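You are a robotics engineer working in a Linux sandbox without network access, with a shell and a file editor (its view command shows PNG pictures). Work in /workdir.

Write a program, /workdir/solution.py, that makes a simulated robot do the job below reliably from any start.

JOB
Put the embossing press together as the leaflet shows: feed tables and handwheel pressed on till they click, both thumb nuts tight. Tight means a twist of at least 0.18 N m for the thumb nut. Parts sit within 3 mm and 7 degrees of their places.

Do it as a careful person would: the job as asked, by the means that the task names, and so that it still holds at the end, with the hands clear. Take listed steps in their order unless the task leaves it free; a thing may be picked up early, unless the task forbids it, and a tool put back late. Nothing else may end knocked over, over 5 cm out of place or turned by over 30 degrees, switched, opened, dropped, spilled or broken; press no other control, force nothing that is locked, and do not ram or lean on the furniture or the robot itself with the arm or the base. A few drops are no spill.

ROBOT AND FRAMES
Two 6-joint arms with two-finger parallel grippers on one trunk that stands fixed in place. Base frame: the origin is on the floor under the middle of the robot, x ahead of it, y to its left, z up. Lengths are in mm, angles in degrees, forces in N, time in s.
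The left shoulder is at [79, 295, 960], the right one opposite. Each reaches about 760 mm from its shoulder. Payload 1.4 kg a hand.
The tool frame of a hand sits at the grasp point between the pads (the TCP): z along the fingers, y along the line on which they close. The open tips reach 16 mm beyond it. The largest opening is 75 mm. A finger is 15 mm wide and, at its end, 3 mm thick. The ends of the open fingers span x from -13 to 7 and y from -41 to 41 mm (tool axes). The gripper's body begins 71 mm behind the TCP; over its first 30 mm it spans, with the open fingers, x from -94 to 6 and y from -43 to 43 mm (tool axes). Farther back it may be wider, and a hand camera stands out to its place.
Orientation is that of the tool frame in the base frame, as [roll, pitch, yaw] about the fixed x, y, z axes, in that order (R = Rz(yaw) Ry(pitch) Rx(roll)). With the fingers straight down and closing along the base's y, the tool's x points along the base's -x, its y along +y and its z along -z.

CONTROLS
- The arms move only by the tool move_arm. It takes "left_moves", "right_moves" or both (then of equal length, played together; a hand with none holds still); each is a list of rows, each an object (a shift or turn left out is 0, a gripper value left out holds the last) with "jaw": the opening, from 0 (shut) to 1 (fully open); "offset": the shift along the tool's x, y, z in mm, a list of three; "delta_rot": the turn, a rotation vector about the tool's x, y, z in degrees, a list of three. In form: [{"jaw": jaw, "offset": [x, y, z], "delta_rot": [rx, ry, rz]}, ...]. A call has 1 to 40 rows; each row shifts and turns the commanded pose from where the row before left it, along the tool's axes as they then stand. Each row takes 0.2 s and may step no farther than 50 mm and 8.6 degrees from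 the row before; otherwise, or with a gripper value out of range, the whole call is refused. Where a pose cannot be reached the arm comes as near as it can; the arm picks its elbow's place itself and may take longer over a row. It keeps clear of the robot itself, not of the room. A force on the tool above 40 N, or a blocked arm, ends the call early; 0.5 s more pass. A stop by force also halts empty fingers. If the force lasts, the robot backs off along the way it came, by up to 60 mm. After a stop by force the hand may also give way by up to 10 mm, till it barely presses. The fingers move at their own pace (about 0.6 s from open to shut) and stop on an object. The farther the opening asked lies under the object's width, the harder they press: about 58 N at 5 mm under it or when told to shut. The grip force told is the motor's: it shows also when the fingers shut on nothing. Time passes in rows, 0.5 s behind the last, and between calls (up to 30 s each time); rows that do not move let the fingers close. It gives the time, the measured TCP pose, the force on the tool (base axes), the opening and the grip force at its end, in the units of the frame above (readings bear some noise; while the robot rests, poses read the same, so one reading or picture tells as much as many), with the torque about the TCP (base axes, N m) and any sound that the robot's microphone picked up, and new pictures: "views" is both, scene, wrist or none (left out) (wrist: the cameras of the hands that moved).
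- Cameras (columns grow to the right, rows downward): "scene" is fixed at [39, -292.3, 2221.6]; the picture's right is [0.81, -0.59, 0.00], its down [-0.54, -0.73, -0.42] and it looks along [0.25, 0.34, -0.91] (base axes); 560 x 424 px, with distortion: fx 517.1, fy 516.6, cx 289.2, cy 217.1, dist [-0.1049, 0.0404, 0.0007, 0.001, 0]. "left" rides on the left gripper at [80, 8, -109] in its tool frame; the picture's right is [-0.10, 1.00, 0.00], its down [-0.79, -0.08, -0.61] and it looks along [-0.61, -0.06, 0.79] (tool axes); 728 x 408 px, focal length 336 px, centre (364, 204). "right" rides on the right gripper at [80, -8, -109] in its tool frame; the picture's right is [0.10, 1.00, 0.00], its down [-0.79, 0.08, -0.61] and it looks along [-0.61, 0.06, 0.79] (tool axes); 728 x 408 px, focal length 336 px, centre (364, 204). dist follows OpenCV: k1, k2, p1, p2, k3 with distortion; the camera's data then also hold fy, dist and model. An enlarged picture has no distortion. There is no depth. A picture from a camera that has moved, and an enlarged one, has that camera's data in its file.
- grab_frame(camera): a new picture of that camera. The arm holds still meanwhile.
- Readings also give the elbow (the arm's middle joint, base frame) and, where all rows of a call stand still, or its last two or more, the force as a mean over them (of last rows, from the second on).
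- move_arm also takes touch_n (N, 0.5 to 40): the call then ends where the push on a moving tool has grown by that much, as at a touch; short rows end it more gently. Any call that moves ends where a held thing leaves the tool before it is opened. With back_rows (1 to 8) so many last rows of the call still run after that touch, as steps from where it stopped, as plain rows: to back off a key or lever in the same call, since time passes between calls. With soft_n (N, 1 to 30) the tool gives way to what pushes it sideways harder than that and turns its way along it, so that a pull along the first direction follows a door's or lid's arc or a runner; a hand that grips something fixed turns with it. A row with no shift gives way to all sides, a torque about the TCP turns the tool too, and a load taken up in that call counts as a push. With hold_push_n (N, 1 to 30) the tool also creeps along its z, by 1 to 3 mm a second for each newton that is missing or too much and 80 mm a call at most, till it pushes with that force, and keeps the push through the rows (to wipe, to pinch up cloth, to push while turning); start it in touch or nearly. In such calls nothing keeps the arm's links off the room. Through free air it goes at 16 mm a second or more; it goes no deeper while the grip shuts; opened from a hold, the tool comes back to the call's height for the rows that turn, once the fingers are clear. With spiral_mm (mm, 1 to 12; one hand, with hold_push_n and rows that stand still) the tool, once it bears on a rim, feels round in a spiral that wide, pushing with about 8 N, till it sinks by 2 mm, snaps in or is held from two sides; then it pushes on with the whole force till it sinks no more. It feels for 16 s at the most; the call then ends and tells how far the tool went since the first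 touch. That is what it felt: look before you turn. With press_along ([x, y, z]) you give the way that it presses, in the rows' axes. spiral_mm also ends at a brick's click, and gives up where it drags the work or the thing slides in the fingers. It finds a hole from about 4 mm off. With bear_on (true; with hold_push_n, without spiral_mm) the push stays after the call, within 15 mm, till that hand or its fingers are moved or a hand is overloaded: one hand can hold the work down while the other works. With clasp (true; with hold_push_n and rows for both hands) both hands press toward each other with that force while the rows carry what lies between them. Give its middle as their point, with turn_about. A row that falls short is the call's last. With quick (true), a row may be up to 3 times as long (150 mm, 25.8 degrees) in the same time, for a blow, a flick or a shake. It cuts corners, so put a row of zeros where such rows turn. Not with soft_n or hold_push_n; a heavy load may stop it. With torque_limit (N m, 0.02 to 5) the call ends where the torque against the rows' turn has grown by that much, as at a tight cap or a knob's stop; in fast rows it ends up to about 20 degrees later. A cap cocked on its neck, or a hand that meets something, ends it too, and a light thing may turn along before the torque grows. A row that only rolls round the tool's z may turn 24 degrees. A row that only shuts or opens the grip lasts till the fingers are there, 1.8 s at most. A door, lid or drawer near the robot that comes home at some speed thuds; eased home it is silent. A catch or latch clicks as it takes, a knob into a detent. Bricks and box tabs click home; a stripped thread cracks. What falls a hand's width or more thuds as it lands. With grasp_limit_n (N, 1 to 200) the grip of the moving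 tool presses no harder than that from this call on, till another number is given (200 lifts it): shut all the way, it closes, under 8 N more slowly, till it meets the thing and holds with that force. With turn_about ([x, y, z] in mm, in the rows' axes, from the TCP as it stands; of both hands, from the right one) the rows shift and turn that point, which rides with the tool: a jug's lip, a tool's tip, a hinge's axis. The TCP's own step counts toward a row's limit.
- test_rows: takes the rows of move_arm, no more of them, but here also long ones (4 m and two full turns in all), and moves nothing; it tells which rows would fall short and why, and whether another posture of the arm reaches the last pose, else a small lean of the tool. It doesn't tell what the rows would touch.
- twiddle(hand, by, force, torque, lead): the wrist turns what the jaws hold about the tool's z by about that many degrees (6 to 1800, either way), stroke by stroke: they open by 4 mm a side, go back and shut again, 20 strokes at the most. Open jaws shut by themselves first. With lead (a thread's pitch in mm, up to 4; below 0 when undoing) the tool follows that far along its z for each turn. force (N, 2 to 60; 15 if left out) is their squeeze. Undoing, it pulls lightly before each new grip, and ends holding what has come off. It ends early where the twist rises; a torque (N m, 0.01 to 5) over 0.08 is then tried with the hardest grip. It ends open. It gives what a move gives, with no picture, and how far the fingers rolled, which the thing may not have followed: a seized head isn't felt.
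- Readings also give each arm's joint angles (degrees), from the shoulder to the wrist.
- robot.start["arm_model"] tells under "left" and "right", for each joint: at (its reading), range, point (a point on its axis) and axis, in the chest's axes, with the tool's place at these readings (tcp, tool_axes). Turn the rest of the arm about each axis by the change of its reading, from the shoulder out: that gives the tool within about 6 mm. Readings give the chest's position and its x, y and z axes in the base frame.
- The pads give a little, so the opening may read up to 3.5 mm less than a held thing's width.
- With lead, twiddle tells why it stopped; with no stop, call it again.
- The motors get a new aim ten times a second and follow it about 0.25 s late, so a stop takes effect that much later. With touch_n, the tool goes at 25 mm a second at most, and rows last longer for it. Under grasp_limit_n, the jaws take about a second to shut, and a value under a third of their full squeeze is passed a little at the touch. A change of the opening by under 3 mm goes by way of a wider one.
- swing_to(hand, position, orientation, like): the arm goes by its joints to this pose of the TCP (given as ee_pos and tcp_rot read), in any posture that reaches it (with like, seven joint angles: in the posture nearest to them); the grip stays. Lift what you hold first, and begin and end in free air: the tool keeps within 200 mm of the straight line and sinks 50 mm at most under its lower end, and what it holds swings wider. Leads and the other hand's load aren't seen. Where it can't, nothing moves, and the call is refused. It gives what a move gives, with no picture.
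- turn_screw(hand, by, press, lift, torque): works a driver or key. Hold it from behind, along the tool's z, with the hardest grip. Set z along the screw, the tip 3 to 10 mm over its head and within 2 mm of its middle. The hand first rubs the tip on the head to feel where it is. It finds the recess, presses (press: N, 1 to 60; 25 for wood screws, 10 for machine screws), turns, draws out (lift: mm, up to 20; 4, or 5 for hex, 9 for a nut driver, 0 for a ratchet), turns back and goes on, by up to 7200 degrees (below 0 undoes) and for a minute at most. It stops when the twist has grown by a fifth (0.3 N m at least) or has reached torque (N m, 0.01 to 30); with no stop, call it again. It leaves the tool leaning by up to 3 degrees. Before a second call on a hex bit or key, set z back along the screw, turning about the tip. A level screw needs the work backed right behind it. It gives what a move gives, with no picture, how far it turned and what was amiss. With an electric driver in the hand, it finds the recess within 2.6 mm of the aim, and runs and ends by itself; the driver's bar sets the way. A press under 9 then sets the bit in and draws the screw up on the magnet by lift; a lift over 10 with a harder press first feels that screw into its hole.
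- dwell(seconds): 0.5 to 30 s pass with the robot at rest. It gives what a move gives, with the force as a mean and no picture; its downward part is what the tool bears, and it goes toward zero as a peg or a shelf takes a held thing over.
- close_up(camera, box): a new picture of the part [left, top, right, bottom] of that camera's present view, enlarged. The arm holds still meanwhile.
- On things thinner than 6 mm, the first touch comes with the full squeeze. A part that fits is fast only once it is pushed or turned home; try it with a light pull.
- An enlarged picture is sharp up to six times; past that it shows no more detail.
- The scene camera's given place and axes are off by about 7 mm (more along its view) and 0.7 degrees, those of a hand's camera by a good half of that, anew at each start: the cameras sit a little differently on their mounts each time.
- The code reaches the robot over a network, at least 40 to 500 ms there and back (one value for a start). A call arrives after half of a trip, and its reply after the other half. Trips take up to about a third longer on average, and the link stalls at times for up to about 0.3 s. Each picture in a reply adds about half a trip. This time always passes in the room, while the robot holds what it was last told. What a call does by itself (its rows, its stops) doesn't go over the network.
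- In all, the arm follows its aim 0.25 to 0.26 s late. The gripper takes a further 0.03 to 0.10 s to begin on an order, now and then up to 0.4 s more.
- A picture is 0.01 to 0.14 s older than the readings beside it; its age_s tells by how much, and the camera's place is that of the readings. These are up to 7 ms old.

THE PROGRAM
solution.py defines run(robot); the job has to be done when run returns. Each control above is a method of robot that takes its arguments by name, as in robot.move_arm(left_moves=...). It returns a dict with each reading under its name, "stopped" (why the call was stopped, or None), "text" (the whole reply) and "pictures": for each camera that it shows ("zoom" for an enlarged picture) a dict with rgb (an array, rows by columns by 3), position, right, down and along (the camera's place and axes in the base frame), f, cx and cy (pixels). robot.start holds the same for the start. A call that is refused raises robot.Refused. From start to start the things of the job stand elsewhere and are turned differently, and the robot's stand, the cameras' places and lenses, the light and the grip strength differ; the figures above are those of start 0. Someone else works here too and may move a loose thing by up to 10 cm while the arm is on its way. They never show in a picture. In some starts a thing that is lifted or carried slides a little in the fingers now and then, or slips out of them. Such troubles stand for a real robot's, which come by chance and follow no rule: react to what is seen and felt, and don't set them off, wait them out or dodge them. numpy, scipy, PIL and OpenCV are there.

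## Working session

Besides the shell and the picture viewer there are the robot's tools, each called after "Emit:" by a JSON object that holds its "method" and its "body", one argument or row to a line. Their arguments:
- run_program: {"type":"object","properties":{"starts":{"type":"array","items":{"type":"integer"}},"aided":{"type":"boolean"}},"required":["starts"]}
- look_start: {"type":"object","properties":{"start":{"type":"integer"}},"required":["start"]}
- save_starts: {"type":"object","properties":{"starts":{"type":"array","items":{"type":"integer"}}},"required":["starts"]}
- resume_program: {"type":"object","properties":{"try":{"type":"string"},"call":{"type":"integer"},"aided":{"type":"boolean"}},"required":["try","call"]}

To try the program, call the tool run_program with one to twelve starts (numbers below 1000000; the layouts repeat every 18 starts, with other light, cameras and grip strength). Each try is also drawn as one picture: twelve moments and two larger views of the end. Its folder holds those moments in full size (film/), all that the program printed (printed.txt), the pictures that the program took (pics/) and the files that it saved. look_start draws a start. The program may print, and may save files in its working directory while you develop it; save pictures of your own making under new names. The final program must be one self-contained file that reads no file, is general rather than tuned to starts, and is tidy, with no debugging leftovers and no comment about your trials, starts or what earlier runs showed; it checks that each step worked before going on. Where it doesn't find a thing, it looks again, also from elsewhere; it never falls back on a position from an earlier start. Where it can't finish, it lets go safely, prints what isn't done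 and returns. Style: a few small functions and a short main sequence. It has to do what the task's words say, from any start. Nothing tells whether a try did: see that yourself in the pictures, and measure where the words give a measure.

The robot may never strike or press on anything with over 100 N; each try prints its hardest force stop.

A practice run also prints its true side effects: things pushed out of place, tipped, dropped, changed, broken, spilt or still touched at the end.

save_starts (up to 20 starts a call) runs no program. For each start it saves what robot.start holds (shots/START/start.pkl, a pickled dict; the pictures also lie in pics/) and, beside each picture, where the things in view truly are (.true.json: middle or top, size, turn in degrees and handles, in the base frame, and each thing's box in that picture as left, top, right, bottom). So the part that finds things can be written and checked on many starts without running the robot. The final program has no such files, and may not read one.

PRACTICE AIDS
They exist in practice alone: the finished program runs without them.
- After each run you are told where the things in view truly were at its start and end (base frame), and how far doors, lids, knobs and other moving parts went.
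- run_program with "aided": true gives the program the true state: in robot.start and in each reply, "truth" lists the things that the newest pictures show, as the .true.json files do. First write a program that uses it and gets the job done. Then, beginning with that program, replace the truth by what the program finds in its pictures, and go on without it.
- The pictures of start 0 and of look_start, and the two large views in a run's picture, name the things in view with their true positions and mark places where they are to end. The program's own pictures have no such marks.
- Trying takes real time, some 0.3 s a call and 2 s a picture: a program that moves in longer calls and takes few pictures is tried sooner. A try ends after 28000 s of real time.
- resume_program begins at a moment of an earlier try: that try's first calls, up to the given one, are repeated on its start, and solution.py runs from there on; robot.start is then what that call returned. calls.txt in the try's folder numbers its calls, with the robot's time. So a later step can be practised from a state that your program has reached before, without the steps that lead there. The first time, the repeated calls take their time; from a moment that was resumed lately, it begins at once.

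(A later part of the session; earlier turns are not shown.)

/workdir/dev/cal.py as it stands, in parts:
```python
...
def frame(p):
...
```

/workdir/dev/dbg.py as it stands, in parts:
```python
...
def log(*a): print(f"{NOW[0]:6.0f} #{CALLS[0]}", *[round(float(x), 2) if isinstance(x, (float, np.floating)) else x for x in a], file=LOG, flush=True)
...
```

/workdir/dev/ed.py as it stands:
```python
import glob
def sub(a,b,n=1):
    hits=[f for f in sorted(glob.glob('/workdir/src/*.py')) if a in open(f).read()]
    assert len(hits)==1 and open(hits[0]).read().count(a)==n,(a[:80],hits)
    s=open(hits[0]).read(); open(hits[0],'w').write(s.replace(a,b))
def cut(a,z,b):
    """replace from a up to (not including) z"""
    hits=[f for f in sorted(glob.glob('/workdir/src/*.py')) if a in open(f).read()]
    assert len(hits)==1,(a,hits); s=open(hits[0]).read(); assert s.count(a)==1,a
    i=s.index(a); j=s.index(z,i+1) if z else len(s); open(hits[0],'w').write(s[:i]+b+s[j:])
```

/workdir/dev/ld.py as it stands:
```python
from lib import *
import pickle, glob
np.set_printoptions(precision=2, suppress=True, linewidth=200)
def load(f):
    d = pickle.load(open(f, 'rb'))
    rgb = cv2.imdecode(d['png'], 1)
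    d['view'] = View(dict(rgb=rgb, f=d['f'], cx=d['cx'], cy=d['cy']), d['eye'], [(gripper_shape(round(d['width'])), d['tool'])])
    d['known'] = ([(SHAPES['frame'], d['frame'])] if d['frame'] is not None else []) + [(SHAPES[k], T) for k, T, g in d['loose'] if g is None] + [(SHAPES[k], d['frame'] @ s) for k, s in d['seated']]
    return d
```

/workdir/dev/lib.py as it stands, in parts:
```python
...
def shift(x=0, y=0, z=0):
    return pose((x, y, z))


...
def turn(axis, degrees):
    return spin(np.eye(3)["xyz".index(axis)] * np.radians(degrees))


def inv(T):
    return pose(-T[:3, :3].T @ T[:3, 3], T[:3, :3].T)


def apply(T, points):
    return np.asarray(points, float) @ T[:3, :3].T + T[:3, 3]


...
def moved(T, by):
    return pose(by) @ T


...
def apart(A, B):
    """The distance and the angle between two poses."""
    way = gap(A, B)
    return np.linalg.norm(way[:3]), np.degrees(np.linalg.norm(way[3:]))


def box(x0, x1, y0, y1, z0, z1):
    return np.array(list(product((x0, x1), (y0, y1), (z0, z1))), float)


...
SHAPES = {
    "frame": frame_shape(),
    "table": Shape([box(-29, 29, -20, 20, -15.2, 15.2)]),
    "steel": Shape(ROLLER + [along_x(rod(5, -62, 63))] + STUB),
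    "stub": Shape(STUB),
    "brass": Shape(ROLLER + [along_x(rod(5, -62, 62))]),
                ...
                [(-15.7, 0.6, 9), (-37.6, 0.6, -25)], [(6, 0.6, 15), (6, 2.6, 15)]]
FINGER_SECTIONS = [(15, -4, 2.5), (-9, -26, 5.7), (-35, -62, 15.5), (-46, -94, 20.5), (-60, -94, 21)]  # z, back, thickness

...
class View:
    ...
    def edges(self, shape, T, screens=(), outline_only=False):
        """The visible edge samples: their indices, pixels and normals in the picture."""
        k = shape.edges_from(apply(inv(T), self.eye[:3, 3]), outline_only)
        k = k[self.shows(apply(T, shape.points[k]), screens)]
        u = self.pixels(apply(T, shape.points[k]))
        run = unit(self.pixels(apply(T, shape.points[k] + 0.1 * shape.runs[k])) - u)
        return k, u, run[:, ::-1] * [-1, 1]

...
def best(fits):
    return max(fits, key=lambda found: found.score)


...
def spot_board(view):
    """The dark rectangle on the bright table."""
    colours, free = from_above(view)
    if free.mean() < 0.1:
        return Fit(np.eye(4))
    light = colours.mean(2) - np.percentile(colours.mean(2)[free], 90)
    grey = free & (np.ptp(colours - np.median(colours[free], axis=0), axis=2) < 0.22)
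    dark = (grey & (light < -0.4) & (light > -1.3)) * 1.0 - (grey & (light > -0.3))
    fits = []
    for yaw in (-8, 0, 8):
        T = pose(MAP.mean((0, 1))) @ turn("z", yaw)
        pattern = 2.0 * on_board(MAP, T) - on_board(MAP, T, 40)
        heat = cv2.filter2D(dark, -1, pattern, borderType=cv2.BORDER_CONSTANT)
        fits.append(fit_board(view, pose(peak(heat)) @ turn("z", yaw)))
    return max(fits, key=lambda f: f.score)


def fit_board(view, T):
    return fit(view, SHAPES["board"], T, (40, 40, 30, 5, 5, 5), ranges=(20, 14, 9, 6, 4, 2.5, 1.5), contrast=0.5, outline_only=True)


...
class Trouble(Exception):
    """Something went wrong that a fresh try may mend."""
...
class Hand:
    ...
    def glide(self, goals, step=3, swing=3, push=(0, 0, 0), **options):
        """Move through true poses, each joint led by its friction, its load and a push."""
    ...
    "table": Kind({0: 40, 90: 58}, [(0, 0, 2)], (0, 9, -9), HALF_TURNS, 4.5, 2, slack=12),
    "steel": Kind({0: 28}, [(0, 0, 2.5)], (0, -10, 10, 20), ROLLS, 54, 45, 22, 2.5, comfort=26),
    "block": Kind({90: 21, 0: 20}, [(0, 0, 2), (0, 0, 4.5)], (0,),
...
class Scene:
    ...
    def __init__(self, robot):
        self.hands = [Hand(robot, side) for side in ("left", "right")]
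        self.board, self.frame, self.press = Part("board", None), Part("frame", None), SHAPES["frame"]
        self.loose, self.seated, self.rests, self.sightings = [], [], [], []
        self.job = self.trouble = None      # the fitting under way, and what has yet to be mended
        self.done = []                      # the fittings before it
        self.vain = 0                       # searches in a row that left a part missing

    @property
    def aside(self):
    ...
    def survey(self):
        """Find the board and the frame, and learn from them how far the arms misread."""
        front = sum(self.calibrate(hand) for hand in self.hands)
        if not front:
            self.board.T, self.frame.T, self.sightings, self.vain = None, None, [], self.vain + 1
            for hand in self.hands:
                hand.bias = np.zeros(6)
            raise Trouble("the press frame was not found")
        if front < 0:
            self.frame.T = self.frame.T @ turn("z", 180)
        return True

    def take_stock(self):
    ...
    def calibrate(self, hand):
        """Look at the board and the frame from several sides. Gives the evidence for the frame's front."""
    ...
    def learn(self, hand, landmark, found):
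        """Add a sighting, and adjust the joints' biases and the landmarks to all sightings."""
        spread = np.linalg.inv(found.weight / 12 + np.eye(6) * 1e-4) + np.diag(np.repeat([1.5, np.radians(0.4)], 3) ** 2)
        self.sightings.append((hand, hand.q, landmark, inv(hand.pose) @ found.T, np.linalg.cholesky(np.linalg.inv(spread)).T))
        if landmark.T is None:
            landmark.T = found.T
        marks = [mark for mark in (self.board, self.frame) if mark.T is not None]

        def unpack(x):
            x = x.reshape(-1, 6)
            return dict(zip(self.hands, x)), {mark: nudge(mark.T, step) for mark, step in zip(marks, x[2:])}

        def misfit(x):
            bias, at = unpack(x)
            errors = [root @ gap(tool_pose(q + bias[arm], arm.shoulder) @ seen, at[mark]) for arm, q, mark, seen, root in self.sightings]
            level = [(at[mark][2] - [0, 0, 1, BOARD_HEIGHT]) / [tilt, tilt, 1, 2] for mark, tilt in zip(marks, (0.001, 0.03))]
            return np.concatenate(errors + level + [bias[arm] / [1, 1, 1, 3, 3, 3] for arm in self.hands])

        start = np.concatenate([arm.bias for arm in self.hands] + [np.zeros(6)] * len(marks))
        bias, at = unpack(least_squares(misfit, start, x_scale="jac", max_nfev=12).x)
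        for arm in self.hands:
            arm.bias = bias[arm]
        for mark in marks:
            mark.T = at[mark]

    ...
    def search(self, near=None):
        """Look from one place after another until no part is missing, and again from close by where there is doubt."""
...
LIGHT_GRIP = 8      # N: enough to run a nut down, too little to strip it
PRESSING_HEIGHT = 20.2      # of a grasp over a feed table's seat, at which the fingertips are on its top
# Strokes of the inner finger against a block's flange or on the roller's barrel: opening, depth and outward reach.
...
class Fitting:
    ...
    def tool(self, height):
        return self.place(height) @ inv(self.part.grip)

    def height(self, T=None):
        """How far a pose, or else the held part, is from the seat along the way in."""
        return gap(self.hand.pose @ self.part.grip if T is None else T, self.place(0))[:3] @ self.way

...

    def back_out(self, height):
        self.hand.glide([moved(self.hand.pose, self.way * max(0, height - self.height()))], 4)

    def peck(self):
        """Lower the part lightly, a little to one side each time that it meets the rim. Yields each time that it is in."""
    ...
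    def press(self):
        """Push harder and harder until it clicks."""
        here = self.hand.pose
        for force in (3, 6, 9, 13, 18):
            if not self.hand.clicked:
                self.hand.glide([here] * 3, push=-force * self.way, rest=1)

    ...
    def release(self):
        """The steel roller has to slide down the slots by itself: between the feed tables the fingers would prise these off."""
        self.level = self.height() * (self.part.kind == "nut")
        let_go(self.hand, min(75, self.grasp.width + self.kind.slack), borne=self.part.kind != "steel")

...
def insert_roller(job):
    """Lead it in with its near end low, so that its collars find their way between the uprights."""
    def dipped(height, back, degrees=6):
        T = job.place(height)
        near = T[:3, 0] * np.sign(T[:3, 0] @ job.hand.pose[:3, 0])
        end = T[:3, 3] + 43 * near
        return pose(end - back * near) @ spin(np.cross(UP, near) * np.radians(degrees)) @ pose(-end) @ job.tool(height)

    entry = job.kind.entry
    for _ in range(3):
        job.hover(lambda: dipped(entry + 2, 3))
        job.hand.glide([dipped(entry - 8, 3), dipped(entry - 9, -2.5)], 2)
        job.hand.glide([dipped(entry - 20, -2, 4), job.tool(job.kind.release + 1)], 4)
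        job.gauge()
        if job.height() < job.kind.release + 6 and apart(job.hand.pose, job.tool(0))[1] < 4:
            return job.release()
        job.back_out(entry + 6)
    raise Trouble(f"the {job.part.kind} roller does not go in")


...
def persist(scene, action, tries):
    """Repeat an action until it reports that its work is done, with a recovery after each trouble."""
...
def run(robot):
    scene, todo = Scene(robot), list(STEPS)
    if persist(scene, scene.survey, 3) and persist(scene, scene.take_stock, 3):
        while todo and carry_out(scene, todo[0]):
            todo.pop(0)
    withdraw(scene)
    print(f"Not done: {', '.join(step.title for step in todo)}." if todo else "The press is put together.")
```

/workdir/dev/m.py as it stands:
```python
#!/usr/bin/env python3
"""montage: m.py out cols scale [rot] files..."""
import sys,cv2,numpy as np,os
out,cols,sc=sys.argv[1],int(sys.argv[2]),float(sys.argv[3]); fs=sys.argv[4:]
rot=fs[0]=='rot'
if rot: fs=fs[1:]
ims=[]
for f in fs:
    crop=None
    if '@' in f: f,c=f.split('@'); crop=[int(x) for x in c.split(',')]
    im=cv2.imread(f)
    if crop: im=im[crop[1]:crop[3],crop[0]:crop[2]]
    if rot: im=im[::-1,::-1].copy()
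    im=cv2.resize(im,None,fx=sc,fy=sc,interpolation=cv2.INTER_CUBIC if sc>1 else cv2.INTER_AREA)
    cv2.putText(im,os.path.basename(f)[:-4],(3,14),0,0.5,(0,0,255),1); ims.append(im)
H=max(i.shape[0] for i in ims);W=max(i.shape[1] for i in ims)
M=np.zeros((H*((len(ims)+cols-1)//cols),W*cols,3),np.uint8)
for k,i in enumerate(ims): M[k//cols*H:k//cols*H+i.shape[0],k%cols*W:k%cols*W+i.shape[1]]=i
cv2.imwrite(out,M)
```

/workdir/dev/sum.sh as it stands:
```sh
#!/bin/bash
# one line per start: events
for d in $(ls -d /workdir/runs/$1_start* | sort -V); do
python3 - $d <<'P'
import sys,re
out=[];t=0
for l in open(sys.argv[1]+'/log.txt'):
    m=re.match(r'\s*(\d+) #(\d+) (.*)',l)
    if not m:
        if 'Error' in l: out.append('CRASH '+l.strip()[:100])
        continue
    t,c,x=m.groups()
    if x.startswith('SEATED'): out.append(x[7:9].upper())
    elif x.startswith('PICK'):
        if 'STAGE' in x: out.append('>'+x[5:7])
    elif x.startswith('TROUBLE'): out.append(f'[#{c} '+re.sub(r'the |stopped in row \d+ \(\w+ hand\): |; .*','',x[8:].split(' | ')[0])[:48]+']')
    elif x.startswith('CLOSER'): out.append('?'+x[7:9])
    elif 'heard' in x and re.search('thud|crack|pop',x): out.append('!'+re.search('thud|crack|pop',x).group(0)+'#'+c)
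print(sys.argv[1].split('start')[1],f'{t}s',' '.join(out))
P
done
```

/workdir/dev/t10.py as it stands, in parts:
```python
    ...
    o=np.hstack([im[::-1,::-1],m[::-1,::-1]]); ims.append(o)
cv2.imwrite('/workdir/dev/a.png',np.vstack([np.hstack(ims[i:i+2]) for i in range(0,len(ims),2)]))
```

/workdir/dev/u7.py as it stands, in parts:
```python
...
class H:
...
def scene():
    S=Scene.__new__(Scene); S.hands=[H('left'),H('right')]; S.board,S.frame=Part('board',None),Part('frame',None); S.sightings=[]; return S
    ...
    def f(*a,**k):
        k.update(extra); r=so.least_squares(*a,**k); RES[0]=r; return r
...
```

```bash
cd /workdir; for r in 019 020 021 022 023; do echo $r; bash dev/sum.sh $r | cut -c1-260; done; sed -n 236,242p runs/024_start263/calls.txt | cut -c1-400
```

```text
019
200 958s ?br >fr >fr TA TA >fr [#205 frame is not where it was] >fr [#216 frame is not where it was] >fr ST BL >bl BL BR >br BR [#455 thumb nut does not show on its stud] [#468 thumb nut does not show on its stud] [#481 thumb nut does not show on its stud] [#4
201 920s ?wh >fr TA TA >fr !pop#210 ST BL >bl BL BR BR [#397 thumb nut does not show on its stud] [#410 thumb nut does not show on its stud] [#423 thumb nut does not show on its stud] [#436 thumb nut does not show on its stud] [#449 thumb nut does not show on 
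205 793s ?wh >fr TA TA ST [#184 block is not where it was] BL BL BR [#293 bridge is not where it was] BR [#362 thumb nut does not show on its stud] [#375 thumb nut does not show on its stud] [#388 thumb nut does not show on its stud] [#401 thumb nut does not s
207 879s ?bl ?wh >nu >fr TA TA !pop#201 ST BL BL BR BR [#360 thumb nut does not show on its stud] [#373 thumb nut does not show on its stud] [#386 thumb nut does not show on its stud] [#399 thumb nut does not show on its stud] [#412 thumb nut does not show on 
208 939s ?wh ?nu >fr TA TA ST BL BL BR BR [#419 thumb nut does not show on its stud] [#433 thumb nut does not show on its stud] [#447 thumb nut does not show on its stud] [#461 thumb nut does not show on its stud] [#474 thumb nut does not show on its stud] [#4
209 966s ?wh >fr TA TA [#180 steel is not where it was] !pop#216 ST BL [#254 block is not where it was] BL BR BR [#380 thumb nut does not show on its stud] [#393 thumb nut does not show on its stud] [#406 thumb nut does not show on its stud] [#419 thumb nut do
210 1054s ?br ?nu ?wh ?bl ?ta TA >ta [#233 table is not where it was] >ta [#280 table can't be made out over press] !pop#282 TA ST BL BL BR BR [#475 nut lies otherwise than it seemed] [#512 thumb nut does not show on its stud] [#525 thumb nut does not show on 
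211 1126s ?wh >fr >fr [#118 table is not where it was] TA TA >bl >fr !pop#261 ST BL BL BR BR [#406 thumb nut does not show on its stud] [#419 thumb nut does not show on its stud] [#432 thumb nut does not show on its stud] [#445 thumb nut does not show on its s
212 3448s ?br ?wh ?bl >fr [#144 table is not where it was] ?ta ?ta ?ta [#306 table is not where it was] ?ta ?ta ?ta ?ta >ta [#474 table is not where it was] ?ta ?ta ?ta ?ta [#637 no table can be reached] ?ta ?ta ?ta [#795 no table was found] ?ta ?ta ?ta ?ta [#
213 1381s ?ta ?wh >fr [#184 feed table does not click] TA TA >fr !pop#354 ST BL >bl BL BR BR [#515 thumb nut does not show on its stud] [#528 thumb nut does not show on its stud] [#541 thumb nut does not show on its stud] [#554 thumb nut does not show on its s
214 1029s ?wh >fr TA TA [#193 steel is not where it was] !pop#232 ST BL >bl BL BR >br BR >nu [#459 thumb nut does not show on its stud] [#472 thumb nut does not show on its stud] [#485 thumb nut does not show on its stud] [#498 thumb nut does not show on its s
215 1078s ?bl ?br ?wh ?bl TA TA >fr ST BL BL [#354 brass does not sit right] ?br BR [#437 bridge lies otherwise than it seemed] BR [#499 thumb nut does not show on its stud] [#512 thumb nut does not show on its stud] [#525 thumb nut does not show on its stud] 
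020
200 51s >fr
201 56s 
207 57s >fr
212 84s >fr
021
200 61s >fr
201 63s >fr
207 70s >fr
022
200 1305s ?br ?wh >fr >fr TA TA >fr ST BL >bl BL BR >br BR NU NU WH
201 1327s ?wh >nu >fr TA TA >fr !pop#234 ST BL >bl BL BR BR NU NU WH
205 1356s ?wh >bl >fr [#103 row 1 steps farther than a row can] >fr TA TA ST BL BL BR BR NU [#634 right arm: held thing left tool] NU WH
207 1296s ?bl ?wh >fr TA TA >fr !pop#223 ST BL BL BR BR [#361 nut is not where it was] NU [#508 nut lies otherwise than it seemed] NU WH
208 793s ?br ?wh >fr TA TA ST BL [#258 no block can be reached] [#268 no block can be reached] [#277 no block can be reached] [#290 no block can be reached] [#299 no block can be reached] [#309 no block can be reached] [#323 no block can be reached] [#332 no b
212 1336s ?br ?wh ?bl >fr TA [#230 feed table does not click] TA ST BL >bl BL BR BR NU NU WH
213 1357s ?wh >fr TA TA >fr !pop#186 ST BL >bl BL BR BR NU NU WH
216 1545s ?wh ?wh ?ta >fr TA TA >fr !pop#268 ST [#278 block is not where it was] BL BL BR BR NU [#639 nut lies otherwise than it seemed] NU WH
217 1260s ?nu ?br ?st ?bl ?wh >fr TA TA ST BL BL BR BR NU NU WH
220 1250s ?bl ?wh >fr TA TA !pop#187 ST BL BL BR BR NU NU WH
222 1326s ?br ?wh >fr TA TA [#163 steel is not where it was] [#178 steel is not where it was] [#193 steel is not where it was] [#208 steel is not where it was] [#223 steel is not where it was] [#238 steel is not where it was] [#253 steel is not where it was] [
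224 1550s ?ta ?ta ?wh ?wh >fr TA TA ST BL >bl BL BR BR NU [#523 nut lies otherwise than it seemed] NU WH
023
226 1381s ?wh ?nu >fr >fr TA TA ST BL BL BR BR NU NU WH
227 1531s >fr TA TA !pop#207 ST BL BL BR BR NU NU [#638 thumb nut does not show on its stud] [#679 thumb nut does not show on its stud] [#719 thumb nut does not show on its stud] [#755 thumb nut does not show on its stud]
228 2125s ?nu ?br ?wh ?bl >fr >fr >fr >fr >fr >fr >fr >fr >fr TA >ta TA >fr >fr >fr >fr >fr >fr >fr >fr >fr ST BL BL BR BR [#694 nut lies otherwise than it seemed] NU >nu [#815 nut is not where it was] >nu [#834 nut is not where it was] >nu [#853 nut is not wh
229 1452s ?wh >fr >fr TA TA >bl [#206 block is not where it was] >fr ST BL BL BR BR NU NU [#625 thumb nut does not show on its stud] WH
230 1616s ?bl ?br ?wh ?bl >fr TA TA ST BL >bl BL BR BR NU NU [#754 thumb nut does not show on its stud] WH
231 1306s ?ta ?wh >fr TA TA ST BL >bl BL BR BR NU NU [#588 thumb nut does not show on its stud] [#604 thumb nut does not show on its stud] [#620 thumb nut does not show on its stud] [#636 thumb nut does not show on its stud]
232 3283s ?ta ?nu ?wh ?wh >fr TA TA ST [#262 block is not where it was] ?bl BL >bl [#399 block does not sit right] [#404 no block can be reached] ?bl ?bl ?bl ?bl [#562 no block was found] ?bl ?bl ?bl ?bl ?bl [#722 no block was found] ?bl ?bl [#864 no block was
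233 2555s ?br ?bl ?wh TA TA >fr ST BL BL BR [#358 no bridge was found] ?br [#433 no bridge was found] ?br [#498 no bridge was found] ?br [#564 no bridge was found] ?br [#634 no bridge was found] ?br [#699 no bridge was found] ?br [#765 no bridge was found] ?br
234 1596s ?wh ?ta >fr TA [#188 left hand is held up] [#219 left hand is held up] [#239 table is not where it was] TA >fr >fr >fr >fr >fr >fr >fr >fr >fr ST BL BL BR BR NU >nu [#707 nut lies otherwise than it seemed] >nu NU [#856 thumb nut does not show on its 
236 1801s ?br ?wh ?wh >fr >fr >fr >fr >fr TA TA >fr ST BL >bl BL BR >br BR NU NU WH
237 1277s ?wh >fr TA TA >fr ST BL >bl [#242 block is not where it was] BL BR BR NU >nu NU WH
241 1392s ?wh ?wh >bl >fr TA TA ST BL BL BR BR NU NU WH
236 338.8 s move_arm
237 338.9 s close_up
238 340.5 s move_arm
239 342.1 s move_arm
240 342.1 s close_up
241 344.9 s move_arm
242 347.9 s move_arm
```

```bash
cd /workdir; cat > dev/v1.py <<'E'
import glob,re
for d in sorted(glob.glob('/workdir/runs/01[6-9]_start*')+glob.glob('/workdir/runs/02[2-4]_start*')):
    L=open(d+'/log.txt').read().splitlines()
    k=[i for i,l in enumerate(L) if 'SEATED steel' in l]
    if not k: continue
    k=k[0]; p=max(i for i in range(k) if 'PICK steel' in L[i]); g=max(i for i in range(k) if 'gauge steel' in L[i])
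    held=[l for l in L[p:k] if 'held width' in l][-1]
    pop=[l.split('#')[1].split()[0]+l.split('heard:')[1] for l in L[p:k+1] if 'heard' in l]
    print(d[-12:], re.search(r'(left|right).*tilt\S+',L[p])[0][:30], re.search(r'grip \[.*?\]',held)[0], L[g].split()[1], re.search(r'in seat axes.*',L[g])[0], pop)
E
python3 dev/v1.py
```

```text
s/016_start0 left cost 2.7 w28 tilt-10 grip [-1.2  0.  -0.8  0.   0.   0. ] #407 in seat axes [-2.  -0.1 23.2 -0.2 -0.   0.4] relerr[-0.4 -1.2 -0.7] w 27.4 ['409 pop, pop']
/016_start12 left cost 2.8 w28 tilt-10 grip [ 0.8  0.  -0.3  0.   0.   0. ] #327 in seat axes [-1.  -0.3 24.1  0.   0.1 -0. ] relerr[-1.4 -0.8 -0.9] w 27.3 []
/016_start16 left cost 2.9 w28 tilt-10 grip [-1.5  0.  -0.1  0.   0.   0. ] #154 in seat axes [-1.3  0.1 21.9 -0.6  0.1  0.1] relerr[-1.6 -0.8 -1. ] w 27.3 ['156 pop, pop']
s/016_start2 left cost 5.6 w28 tilt-20 grip [-1.4  0.  -0.6  0.   0.   0. ] #182 in seat axes [-0.6  0.4 26.9 -0.2 -0.1  0.1] relerr[-2.8 -0.2 -1. ] w 27.1 []
s/016_start5 left cost 3.7 w28 tilt0 grip [-0.3  0.  -2.   0.   0.   0. ] #153 in seat axes [-0.3 -0.4 22.5  0.3  0.1 -0. ] relerr[ 0.3  1.9 -0.2] w 27.4 []
s/016_start7 left cost 2.8 w28 tilt-10 grip [-0.8  0.  -2.3  0.   0.   0. ] #156 in seat axes [-1.8 -0.1 22.4 -0.1  0.4  0.1] relerr[-2.3 -0.9 -0.7] w 27.4 ['158 pop']
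s/018_start0 left cost 2.7 w28 tilt-10 grip [-0.8  0.  -0.6  0.   0.   0. ] #293 in seat axes [-1.1 -0.2 23.3 -0.3  0.2 -0.2] relerr[-1.4 -1.2 -0.6] w 27.6 []
s/018_start1 left cost 2.9 w28 tilt-10 grip [ 0.2  0.  -1.   0.   0.   0. ] #317 in seat axes [ 1.1  0.2 24.4 -0.2 -0.4  0.1] relerr[ 0.3  0.2 -0.3] w 27.5 []
s/018_start4 left cost 2.7 w28 tilt-10 grip [-1.   0.  -1.8  0.   0.   0. ] #223 in seat axes [-1.  -0.2 22.9 -0.3  0.2  0.1] relerr[-1.3 -1.7 -1. ] w 27.2 []
s/018_start5 left cost 3.7 w28 tilt0 grip [-0.7  0.  -1.2  0.   0.   0. ] #243 in seat axes [ 0.3  0.1 23.3 -0.1 -0.   0.1] relerr[ 0.2  1.2 -0.4] w 27.4 []
s/018_start6 left cost 2.7 w28 tilt-10 grip [ 0.2  0.  -1.7  0.   0.   0. ] #160 in seat axes [-1.6 -0.2 22.8 -0.2  0.3  0. ] relerr[-1.8 -0.  -1.2] w 27.6 []
s/018_start8 left cost 2.8 w28 tilt-10 grip [-0.6  0.  -2.   0.   0.   0. ] #217 in seat axes [-0.8  0.4 25.5  0.1  0.2  0. ] relerr[-1.1 -0.7  0. ] w 27.1 []
019_start200 left cost 8.2 w28 tilt-20 grip [ 0.3  0.  -0.6  0.   0.   0. ] #261 in seat axes [-0.8  0.3 26.7 -0.3 -0.5 -0. ] relerr[-2.8 -2.5 -0.1] w 27.4 []
019_start201 left cost 5.9 w28 tilt-20 grip [-1.6  0.  -0.9  0.   0.   0. ] #208 in seat axes [-1.7  0.4 22.4 -0.1  0.5 -0. ] relerr[-2.  -1.  -1.7] w 27.5 ['210 pop']
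019_start205 left cost 3.9 w28 tilt-10 grip [-0.1  0.  -1.2  0.   0.   0. ] #174 in seat axes [-0.3  0.3 24.4 -0.1  0.1 -0.1] relerr[-2.2 -1.9 -1.6] w 27.6 []
019_start207 left cost 3.8 w28 tilt-10 grip [ 1.   0.  -1.1  0.   0.   0. ] #199 in seat axes [-1.4 -0.2 20.9 -0.1  0.3 -0. ] relerr[-1.4 -0.5 -2.2] w 27.2 ['201 pop, pop']
019_start208 left cost 3.9 w28 tilt-10 grip [ 0.6  0.  -0.4  0.   0.   0. ] #209 in seat axes [-1.2 -0.3 21.2  0.1 -0.1  0.1] relerr[-1.3 -0.1 -1.7] w 27.4 []
019_start209 left cost 3.7 w28 tilt-10 grip [-0.8  0.  -0.7  0.   0.   0. ] #214 in seat axes [-1.5  0.1 22.  -0.5 -0.  -0.1] relerr[-1.3 -1.6 -0.7] w 27.4 ['216 pop, pop']
019_start210 left cost 3.8 w28 tilt-10 grip [-0.4  0.  -0.9  0.   0.   0. ] #343 in seat axes [-1.3 -0.3 23.9 -0.3 -0.2  0.1] relerr[-0.8 -0.7 -2.2] w 27.2 []
019_start211 left cost 3.8 w28 tilt-10 grip [-1.1  0.  -1.5  0.   0.   0. ] #259 in seat axes [-1.  -0.1 23.8 -0.1  0.1  0.3] relerr[-1.4 -2.1 -1. ] w 27.2 ['261 pop, pop']
019_start213 left cost 3.7 w28 tilt-10 grip [ 0.3  0.  -0.6  0.   0.   0. ] #352 in seat axes [-1.5  0.1 20.7 -0.4  0.5 -0.2] relerr[-2.5 -0.4 -1.5] w 27.6 ['354 pop, pop']
019_start214 left cost 4.9 w28 tilt-10 grip [-0.7  0.  -4.2  0.   0.   0. ] #230 in seat axes [-1.3  0.  23.7 -0.   0.3  0.2] relerr[-1.   1.3 -1.1] w 27.6 ['232 pop, pop']
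019_start215 left cost 3.6 w28 tilt-10 grip [-0.6  0.  -2.   0.   0.   0. ] #260 in seat axes [-1.2 -0.3 24.1 -0.2  0.1  0. ] relerr[-0.9 -1.1 -1.8] w 27.4 []
022_start200 left cost 10.4 w28 tilt-30 grip [-1.3  0.  -2.6  0.   0.   0. ] #216 in seat axes [-0.1  0.1 26.6  0.1 -0.6 -0.3] relerr[-1.9 -1.9 -1. ] w 27.4 []
022_start201 left cost 9.4 w28 tilt-30 grip [-0.8  0.  -0.7  0.   0.   0. ] #232 in seat axes [-1.5  0.  22.6 -0.3 -0.3 -0.3] relerr[-2.  -1.3 -1.5] w 27.2 ['234 pop, pop']
022_start205 left cost 3.9 w28 tilt-10 grip [ 0.3  0.  -0.7  0.   0.   0. ] #218 in seat axes [ 1.6 -0.3 23.8  0.2  0.1 -0.1] relerr[ 0.3 -0.9 -1. ] w 27.2 []
022_start207 left cost 10.5 w28 tilt-30 grip [ 0.2  0.  -1.8  0.   0.   0. ] #221 in seat axes [-0.9  0.1 22.   0.  -0.2 -0.3] relerr[-2.4 -0.7 -2.1] w 27.3 ['223 pop, pop']
022_start208 left cost 3.9 w28 tilt-10 grip [-1.4  0.  -1.   0.   0.   0. ] #216 in seat axes [ 1.3 -0.4 21.9  0.1 -0.2 -0.1] relerr[-1.5  0.5 -2. ] w 27.4 []
022_start212 left cost 4.0 w28 tilt-10 grip [-0.3  0.  -0.9  0.   0.   0. ] #298 in seat axes [-1.2 -0.2 23.   0.2 -0.3  0.3] relerr[-0.5 -0.5 -1.8] w 27.9 []
022_start213 left cost 3.7 w28 tilt-10 grip [ 1.3  0.  -1.9  0.   0.   0. ] #184 in seat axes [-1.  -0.  21.1  0.3  0.5 -0.2] relerr[-2.5  0.3 -1.1] w 27.3 ['186 pop, pop']
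022_start216 left cost 3.9 w28 tilt-10 grip [-0.2  0.  -1.4  0.   0.   0. ] #266 in seat axes [-1.3 -0.2 21.3 -0.2 -0.1  0.2] relerr[-0.8 -0.6 -1.5] w 27.1 ['268 pop, pop']
022_start217 left cost 4.0 w28 tilt-10 grip [-0.3  0.  -0.8  0.   0.   0. ] #258 in seat axes [ 0.5 -0.3 23.1  0.2  0.2  0. ] relerr[-1.   0.4 -1.5] w 27.5 []
022_start220 left cost 4.2 w28 tilt-10 grip [ 0.6  0.  -1.9  0.   0.   0. ] #185 in seat axes [-0.9  0.3 22.5 -0.3  0.   0.1] relerr[-0.7 -2.7 -1.3] w 27.6 ['187 pop, pop']
022_start222 left cost 3.8 w28 tilt-10 grip [-0.8  0.  -0.1  0.   0.   0. ] #306 in seat axes [-0.3  0.1 21.3 -0.4  0.2  0.1] relerr[-0.7 -1.1 -1.6] w 27.3 ['308 pop, pop']
022_start224 left cost 3.7 w28 tilt-10 grip [ 0.5  0.  -0.4  0.   0.   0. ] #222 in seat axes [-0.2  0.4 23.5 -0.1 -0.1 -0. ] relerr[-1.6 -0.8 -1.4] w 27.5 []
023_start226 left cost 2.0 w28 tilt-10 grip [ 1.  0. -1.  0.  0.  0.] #212 in seat axes [-1.2 -0.1 22.7  0.4 -0.1  0.1] relerr[-0.9 -0.9 -2.2] w 27.5 []
023_start227 left cost 5.3 w28 tilt-10 grip [-0.8  0.  -1.7  0.   0.   0. ] #205 in seat axes [-1.4  0.3 18.4 -0.4 -0.1  0.1] relerr[-0.8 -2.2 -1.4] w 27.5 ['207 pop, pop']
023_start228 left cost 1.8 w28 tilt-10 grip [-0.5  0.  -1.   0.   0.   0. ] #557 in seat axes [-1.3 -0.3 23.6 -0.3 -0.   0.1] relerr[-1.1 -0.2 -1.5] w 27.6 []
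023_start229 left cost 3.3 w28 tilt-10 grip [-0.3  0.  -0.6  0.   0.   0. ] #258 in seat axes [-1.1 -0.  24.2 -0.3 -0.3  0. ] relerr[-1.2 -1.6 -1.8] w 27.3 []
023_start230 left cost 1.8 w28 tilt-10 grip [-0.7  0.  -2.   0.   0.   0. ] #268 in seat axes [-1.1  0.1 26.4 -0.1 -0.1  0.3] relerr[-1.8 -1.8 -1.6] w 27.0 []
023_start231 right cost 4.7 w28 tilt-20 grip [0.9 0.  0.9 0.  0.  0. ] #201 in seat axes [ 1.5 -0.3 22.3 -0.  -0.  -0.1] relerr[ 0.4  0.6 -1.8] w 27.1 []
023_start232 left cost 2.1 w28 tilt-10 grip [-0.6  0.  -0.5  0.   0.   0. ] #251 in seat axes [-1.2 -0.1 25.  -0.1 -0.2  0.1] relerr[-0.6  1.1 -1.7] w 27.7 []
023_start233 left cost 12.3 w28 tilt-10 grip [0.1 0.  2.9 0.  0.  0. ] #258 in seat axes [-1.1 -0.5 21.5 -0.1  0.1 -0. ] relerr[15.1 -2.2 -1.5] w 27.2 []
023_start234 left cost 5.4 w28 tilt-10 grip [-0.   0.  -1.2  0.   0.   0. ] #463 in seat axes [-1.5 -0.4 20.7 -0.3 -0.2  0. ] relerr[-1.3 -1.8 -1.2] w 27.3 []
023_start236 left cost 5.9 w28 tilt-30 grip [ 0.2  0.  -0.5  0.   0.   0. ] #299 in seat axes [ 0.7  0.1 27.  -0.1 -0.  -0.3] relerr[-1.8 -2.6 -1.7] w 27.8 []
023_start237 left cost 3.8 w28 tilt-20 grip [-0.3  0.  -1.7  0.   0.   0. ] #204 in seat axes [-0.9  0.4 25.8 -0.1  0.2  0.1] relerr[-1.5 -1.1 -2.2] w 27.2 []
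023_start241 left cost 1.9 w28 tilt-10 grip [ 0.3  0.  -0.6  0.   0.   0. ] #219 in seat axes [ 1.3 -0.2 21.8 -0.  -0.5  0. ] relerr[ 0.1 -0.3 -2.1] w 27.4 []
024_start252 left cost 4.5 w28 tilt-10 grip [ 0.4  0.  -1.   0.   0.   0. ] #451 in seat axes [-1.5 -0.3 20.7  0.2 -0.5  0.1] relerr[ 1.8 -1.6 -0. ] w 27.2 []
024_start254 left cost 6.3 w28 tilt-30 grip [ 0.8  0.  -0.1  0.   0.   0. ] #212 in seat axes [-1.4 -0.1 22.1 -0.1 -0.7 -0.3] relerr[-2.1 -2.1 -1.7] w 26.8 []
024_start256 left cost 2.7 w28 tilt-10 grip [-0.5  0.  -1.6  0.   0.   0. ] #229 in seat axes [-1.3  0.2 25.2 -0.2 -0.2  0.2] relerr[-0.5 -2.8 -1.5] w 27.3 []
024_start258 left cost 1.9 w28 tilt-10 grip [ 0.   0.  -1.6  0.   0.   0. ] #181 in seat axes [-1.1 -0.4 21.5 -0.2  0.1 -0. ] relerr[-1.2 -0.7 -1.6] w 27.2 []
024_start261 left cost 5.8 w28 tilt-30 grip [ 1.   0.  -0.3  0.   0.   0. ] #193 in seat axes [-1.5  0.  24.   0.3 -0.2 -0.4] relerr[-1.8 -1.3 -2. ] w 27.2 []
024_start263 left cost 1.8 w28 tilt-10 grip [ 0.6  0.  -1.6  0.   0.   0. ] #237 in seat axes [-1.4  0.  21.9 -0.3  0.1  0.3] relerr[-1.7 -1.3 -1.9] w 27.3 ['238 pop, pop']
024_start264 left cost 1.8 w28 tilt-10 grip [ 0.1  0.  -0.8  0.   0.   0. ] #279 in seat axes [-1.3 -0.2 23.7 -0.4  0.1  0.2] relerr[-1.5 -1.8 -1.3] w 27.6 []
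024_start265 left cost 1.8 w28 tilt-10 grip [ 0.4  0.  -0.2  0.   0.   0. ] #257 in seat axes [-1.   0.  23.3 -0.4 -0.3  0.2] relerr[-1.8 -0.7 -1.7] w 27.0 []
024_start266 left cost 2.8 w28 tilt-10 grip [ 0.3  0.  -1.   0.   0.   0. ] #217 in seat axes [-1.3 -0.2 22.2  0.4  1.7 -0.1] relerr[-0.8 -0.8 -1.7] w 27.5 []
024_start267 left cost 5.8 w28 tilt-30 grip [-0.8  0.  -1.3  0.   0.   0. ] #204 in seat axes [-1.2 -0.1 24.9 -0.   0.  -0.1] relerr[-1.6 -1.8 -2.2] w 27.3 []
024_start268 left cost 2.4 w28 tilt-10 grip [-1.   0.  -1.9  0.   0.   0. ] #205 in seat axes [ 0.2  0.2 25.5 -0.1  0.3  0.1] relerr[-0.9  0.6 -1. ] w 27.2 []
024_start269 left cost 3.1 w28 tilt-10 grip [ 0.3  0.  -1.   0.   0.   0. ] #165 in seat axes [-1.6 -0.4 24.2 -0.1  0.3 -0. ] relerr[-2.2  0.9 -2. ] w 27.6 []
```

```bash
cd /workdir; cat > dev/v2.py <<'E'
from ld import *
import glob,re
for d in sorted(glob.glob('/workdir/runs/02[2-4]_start*')):
    L=open(d+'/log.txt').read().splitlines()
    k=[i for i,l in enumerate(L) if 'SEATED steel' in l]
    if not k: continue
    k=k[0]; g=max(i for i in range(k) if 'gauge steel' in L[i])
    D=load(d+'/'+re.search(r'o\d+_l_frame',L[g-1])[0]+'.pkl'); F=D['items'][0]
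    tips=np.array([(x,s*14,16) for x in (7.3,-4) for s in (1,-1)])
    P=apply(inv(F)@D['tool'],tips)
    pop='pop' in ''.join(L[g:k]); print(d[-3:],pop,np.round(P[:,2].min(),1),np.round(P[:,0].mean(),1),np.round(P[:,1].mean(),1), np.round(apply(inv(F),D['items'][1][:3,3]),1))
E
cd dev; cat ../src/[0-9]*.py > lib.py; python3 v2.py | sort -k3 -n; python3 m.py /tmp/a.png 2 1 ../runs/024_start263/o090_l_frame.jpg ../runs/024_start263/o091_l_frame.jpg
```

```text
201 True 42.3 1.2 -0.1 [-1.5  0.  52.8]
207 True 42.4 2.5 0.1 [-0.9  0.1 52.2]
263 True 43.2 -2.2 0.3 [-1.4  0.  52.1]
213 True 43.5 -0.3 0.2 [-1.  -0.  51.3]
216 True 43.5 -3.4 -0.3 [-1.3 -0.2 51.5]
220 True 43.5 -0.3 0.3 [-0.9  0.3 52.7]
227 True 43.7 -3.0 0.4 [-1.4  0.3 48.6]
222 True 44.0 -2.0 -0.1 [-0.3  0.1 51.5]
254 False 44.4 -6.9 -0.1 [-1.4 -0.1 52.3]
258 False 44.4 -1.1 -0.3 [-1.1 -0.4 51.7]
231 False 44.8 -0.5 -0.4 [ 1.5 -0.3 52.5]
241 False 44.9 0.3 -0.6 [ 1.3 -0.2 52. ]
212 False 45.4 -2.3 -0.0 [-1.2 -0.2 53.2]
267 False 45.7 0.3 0.3 [-1.2 -0.1 55.1]
205 False 46.1 0.6 -0.4 [ 1.6 -0.3 54. ]
200 False 46.2 2.3 0.0 [-0.1  0.1 56.8]
234 False 46.3 -5.2 -0.3 [-1.5 -0.4 50.9]
266 False 46.8 -11.9 -0.2 [-1.3 -0.2 52.4]
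224 False 46.9 -1.0 0.6 [-0.2  0.4 53.7]
256 False 47.0 -11.9 0.0 [-1.3  0.2 55.4]
265 False 47.1 -0.7 -0.1 [-1.   0.  53.5]
217 False 47.2 1.0 -0.3 [ 0.5 -0.3 53.3]
226 False 47.2 -0.3 0.1 [-1.2 -0.1 52.9]
261 False 47.2 1.4 0.5 [-1.5  0.  54.2]
269 False 47.2 -11.3 -0.6 [-1.6 -0.4 54.4]
237 False 47.4 0.6 0.6 [-0.9  0.4 56. ]
233 False 47.5 -0.5 -0.1 [-1.1 -0.5 51.7]
208 False 47.7 3.0 -0.3 [ 1.3 -0.4 52.1]
264 False 48.0 -1.7 -0.3 [-1.3 -0.2 53.9]
232 False 48.5 -3.3 -0.2 [-1.2 -0.1 55.2]
229 False 48.7 -22.2 0.2 [-1.1 -0.  54.4]
230 False 49.2 -1.9 0.2 [-1.1  0.1 56.6]
236 False 49.2 2.8 0.1 [ 0.7  0.1 57.2]
228 False 49.4 -4.5 -0.3 [-1.3 -0.3 53.8]
252 False 50.0 -11.1 -0.5 [-1.5 -0.3 50.9]
268 False 50.6 -4.3 -0.1 [ 0.2  0.2 55.7]
```

View /tmp/a.png

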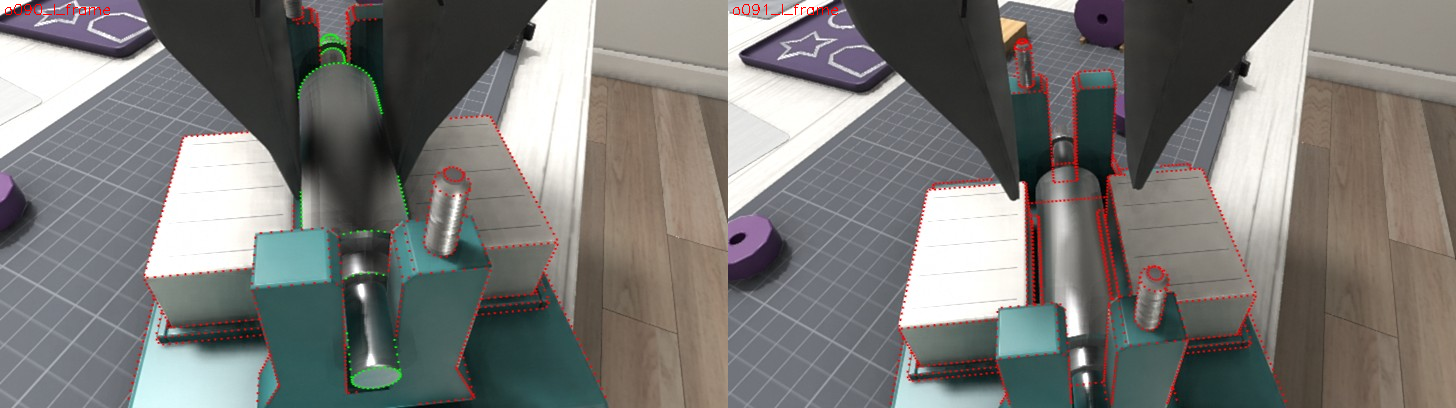

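```bash
cd /workdir; cp -r src dev/src_024; cat > /tmp/e.py <<'E'
import sys; sys.path.insert(0,'/workdir/dev')
from ed import *
sub('''    return max(fits, key=lambda f: f.score)
''','''    found = best(fits)
    return best([found] + [fit_board(view, found.T @ shift(y=y)) for y in (-45, 45)])
''')
sub('''        front = sum(self.calibrate(hand) for hand in self.hands)
        if not front:
            self.board.T, self.frame.T, self.sightings, self.vain = None, None, [], self.vain + 1
            for hand in self.hands:
                hand.bias = np.zeros(6)
            raise Trouble("the press frame was not found")
        if front < 0:
            self.frame.T = self.frame.T @ turn("z", 180)
        return True
''','''        front = sum(self.calibrate(hand) for hand in self.hands)
        if not front or self.discord > 3.5 + 1.5 * self.vain:
            self.board.T, self.frame.T, self.sightings, self.vain = None, None, [], self.vain + 1
            for hand in self.hands:
                hand.bias = np.zeros(6)
            raise Trouble("the press frame was not made out")
        self.frame.T, self.vain = self.frame.T @ turn("z", 180 * (front < 0)), 0
        return True
''')
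sub('''        bias, at = unpack(least_squares(misfit, start, x_scale="jac", max_nfev=12).x)
''','''        solution = least_squares(misfit, start, x_scale="jac", max_nfev=12)
        bias, at = unpack(solution.x)
        self.discord = np.linalg.norm(solution.fun[:6 * len(self.sightings)].reshape(-1, 6), axis=1).max()
''')
sub('''        self.vain = 0                       # searches in a row that left a part missing
''','''        self.vain = 0                       # searches in a row that left a part missing
        self.discord = 0                    # of the worst sighting with the others, in standard deviations
''')
sub('persist(scene, scene.survey, 3)','persist(scene, scene.survey, 4)')
sub('''        if job.height() < job.kind.release + 6 and apart(job.hand.pose, job.tool(0))[1] < 4:
            return job.release()
''','''        if job.height() < job.kind.release + 6 and apart(job.hand.pose, job.tool(0))[1] < 4:
            tips = apply(inv(job.scene.frame.T) @ job.hand.pose, FINGERTIPS)[:, 2].min()
            job.back_out(job.height() + OVER_TABLES - tips)
            return job.release()
''')
sub('''PRESSING_HEIGHT = 20.2 ''','''OVER_TABLES = 47.5  # mm up the frame; fingertips that open lower down would prise the feed tables off
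PRESSING_HEIGHT = 20.2 ''')
sub('''FINGER_SECTIONS = [''','''FINGERTIPS = box(-4, 7.3, -14, 14, 15, 16)
FINGER_SECTIONS = [''')
sub('''        """The steel roller has to slide down the slots by itself: between the feed tables the fingers would prise these off."""''',
'''        """Let go in the press. The steel roller slides the last way down its slots by itself."""''')
sub('''    def back_out(self, height):
        self.hand.glide([moved(self.hand.pose, self.way * max(0, height - self.height()))], 4)
''','''    def back_out(self, height):
        if height > self.height():
            self.hand.glide([moved(self.hand.pose, self.way * (height - self.height()))], 4)
''')
sub('ROLLS, 54, 45, 22, 2.5','ROLLS, 54, 45, 23, 2.5')
E
python3 /tmp/e.py; cat src/[0-9]*.py > dev/lib.py; cd dev; time python3 u7.py 022 023 024 | cut -d'|' -f1
```

```text
200 [0.7 1.2 1.2 1.  1.3 1.2] err   3.1   7.4 tilt 0.9 
201 [3.5 0.7 1.5 1.4 0.9 1.4] err  12.2  -0.5 tilt 1.5 
205 [1.  0.7 1.  1.2 1.  0.9] err  -5.3  11.9 tilt 2.8 
207 [1.5 0.6 1.8 1.1 1.  1.3] err   9.9  -3.6 tilt 1.6 
208 [3.8 1.3 1.4 1.9 1.4 1.5] err   9.3  -0.4 tilt 0.8 
212 [1.9 1.1 1.4 4.6 1.3 1.6] err  -9.9  -7.7 tilt 3.4 
213 [1.1 1.1 1.5 0.7 1.  0.4] err   6.4   2.1 tilt 1.3 
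216 [0.6 0.7 0.9 0.9 0.8 1.4] err  -9.4   4.0 tilt 0.6 
217 [0.9 0.6 0.6 0.8 1.8 2. ] err  -7.3  -6.5 tilt 1.6 
220 [1.1 0.4 0.9 0.6 1.2 0.9] err   2.7  -0.8 tilt 0.5 
222 [0.9 0.8 0.5 0.9 0.8 1.1] err   7.4   4.1 tilt 0.2 
224 [0.7 1.  1.1 0.8 1.6 1.4] err  -5.0  -0.6 tilt 0.5 
226 [4.3 0.9 1.2 2.1 1.  2.1] err   8.8  -1.3 tilt 0.7 
227 [0.7 0.4 1.3 0.7 1.  1. ] err   2.0   2.3 tilt 0.6 
228 [1.1 1.1 0.7 1.1 1.3 2.1] err   0.5   9.9 tilt 0.2 
229 [0.5 1.1 1.1 0.4 0.9 0.9] err   7.9   1.4 tilt 0.4 
230 [0.5 0.7 1.1 0.5 1.3 0.9] err  -1.0 -12.8 tilt 2.1 
231 [1.6 1.6 0.6 1.  0.9 0.7 0.9] err   4.0   1.5 tilt 1.5 
232 [0.7 0.7 1.6 0.9 1.1 0.9] err   9.9  17.6 tilt 0.5 
233 [0.8 0.5 0.9 0.8 0.8 1.2] err   0.0   3.5 tilt 0.4 
234 [0.5 1.2 1.3 0.8 1.6 1.2] err  -8.9   2.8 tilt 0.5 
236 [0.9 0.6 0.9 1.  0.4 0.9] err   2.4   4.3 tilt 0.7 
237 [3.4 0.9 1.5 1.8 1.  1.8] err  14.3   1.4 tilt 1.1 
241 [1.2 0.8 1.1 1.4 1.1 1.7] err  -5.7  12.5 tilt 2.9 
252 [2.  1.2 2.6 3.4 7.2 8.1] err -13.5  18.9 tilt 2.7 
254 [0.8 1.8 1.6 1.2 0.9 1. ] err   0.2   7.8 tilt 0.4 
256 [0.7 1.6 1.6 0.4 0.8 0.5] err   1.3  -1.4 tilt 0.5 
258 [1.1 0.9 0.9 0.7 1.4 1.3] err   6.7   3.4 tilt 0.1 
261 [1.  1.8 2.  0.8 0.9 0.8] err   8.5   0.1 tilt 1.8 
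263 [0.7 0.5 0.7 0.8 0.9 1. ] err   2.7   3.9 tilt 0.8 
264 [0.9 1.7 1.1 0.9 1.  0.7] err   1.1   8.9 tilt 0.1 
265 [0.6 0.8 0.8 0.7 1.  0.8] err   9.3   1.6 tilt 0.5 
266 [2.3 1.4 1.7 5.8 1.7 2.4] err  -7.9  -6.8 tilt 3.2 
267 [1.  1.1 1.3 0.7 0.7 0.7] err   5.3   1.4 tilt 1.4 
268 [0.6 1.3 2.1 0.9 0.9 0.9] err  11.6  17.8 tilt 0.7 
269 [1.3 0.6 2.  1.2 1.  1.3] err  -1.5   2.5 tilt 0.1 
real	1m11.321s
user	1m6.922s
sys	0m0.443s
```

```bash
cd /workdir/dev; cat > v3.py <<'E'
from ld import *
import re
ims=[]
for d,side in (('024_start266','right'),('023_start226','left'),('022_start208','left'),('022_start201','left')):
    d='/workdir/runs/'+d; L=open(d+'/log.txt').read().splitlines()
    for i,l in enumerate(L[:60]):
        if ' learn '+side in l and ' board ' in L[i-1]:
            D=load(d+'/'+L[i-2].split()[4]+'.pkl'); v=D['view']; F=spot_board(v); print(L[i-1][:150]); print(l[:170]); print(F.score,F.count,F.T[:3,3],F.T[2,:3])
            im=v.rgb[:,:,::-1].copy()
            for u in v.edges(SHAPES['board'],F.T,(),True)[1]: cv2.circle(im,(int(u[0]),int(u[1])),1,(0,0,255),-1)
            ims.append(im[::-1,::-1]); break
cv2.imwrite('/tmp/a.png',np.vstack([np.hstack(ims[:2]),np.hstack(ims[2:])]))
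E
python3 v3.py
```

```text
    37 #24 board 0.46 272 [352.1 -11.9 784.2  -2.2   3.4] true[345.0, -50.0, 765.0] y-90.0 t0 err[ 7.2 38.  16.3]
    37 #24    learn right [-2.2  0.3  1.   3.3 -1.5  0.7] board [330.5 -46.3 765.1  -4.    0. ] frame [442.6 -35.8 767.3 162.4   2.1]
0.45766297174925397 272 [352.14 -12.39 783.95] [ 0.06 -0.03  1.  ]
    10 #5 board 0.53 294 [432.8 129.5 755.5  -2.1   3.3] true[445.0, 100.0, 765.0] y-90.0 t0 err[-12.3  29.4 -12.5]
    10 #5    learn left [ 0.  -0.5 -0.4  1.5 -3.1  0.5] board [441.1 153.6 765.4  -2.1   0. ] frame False
0.5280766178850301 294 [432.81 129.52 755.46] [-0.02 -0.05  1.  ]
     9 #5 board 0.5 293 [434.  132.7 755.6  -2.2   2.8] true[445.0, 100.0, 765.0] y-90.0 t0 err[-11.   32.6 -12.4]
     9 #5    learn left [ 0.  -0.5 -0.5  1.5 -2.7  0.5] board [440.9 153.5 765.4  -2.3   0. ] frame False
0.49962240566519234 293 [433.95 131.95 755.59] [-0.02 -0.04  1.  ]
     7 #5 board 0.53 276 [496.  -33.3 748.7  -0.4   2. ] true[495.0, -50.0, 765.0] y-90.0 t0 err[  1.   16.6 -19.3]
     7 #5    learn left [-0.  -0.8 -0.7  0.6 -0.7  0.2] board [498.4 -36.5 765.3   0.5   0. ] frame False
0.5487607300193966 275 [497.78 -30.32 746.65] [ 0.02 -0.06  1.  ]
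```

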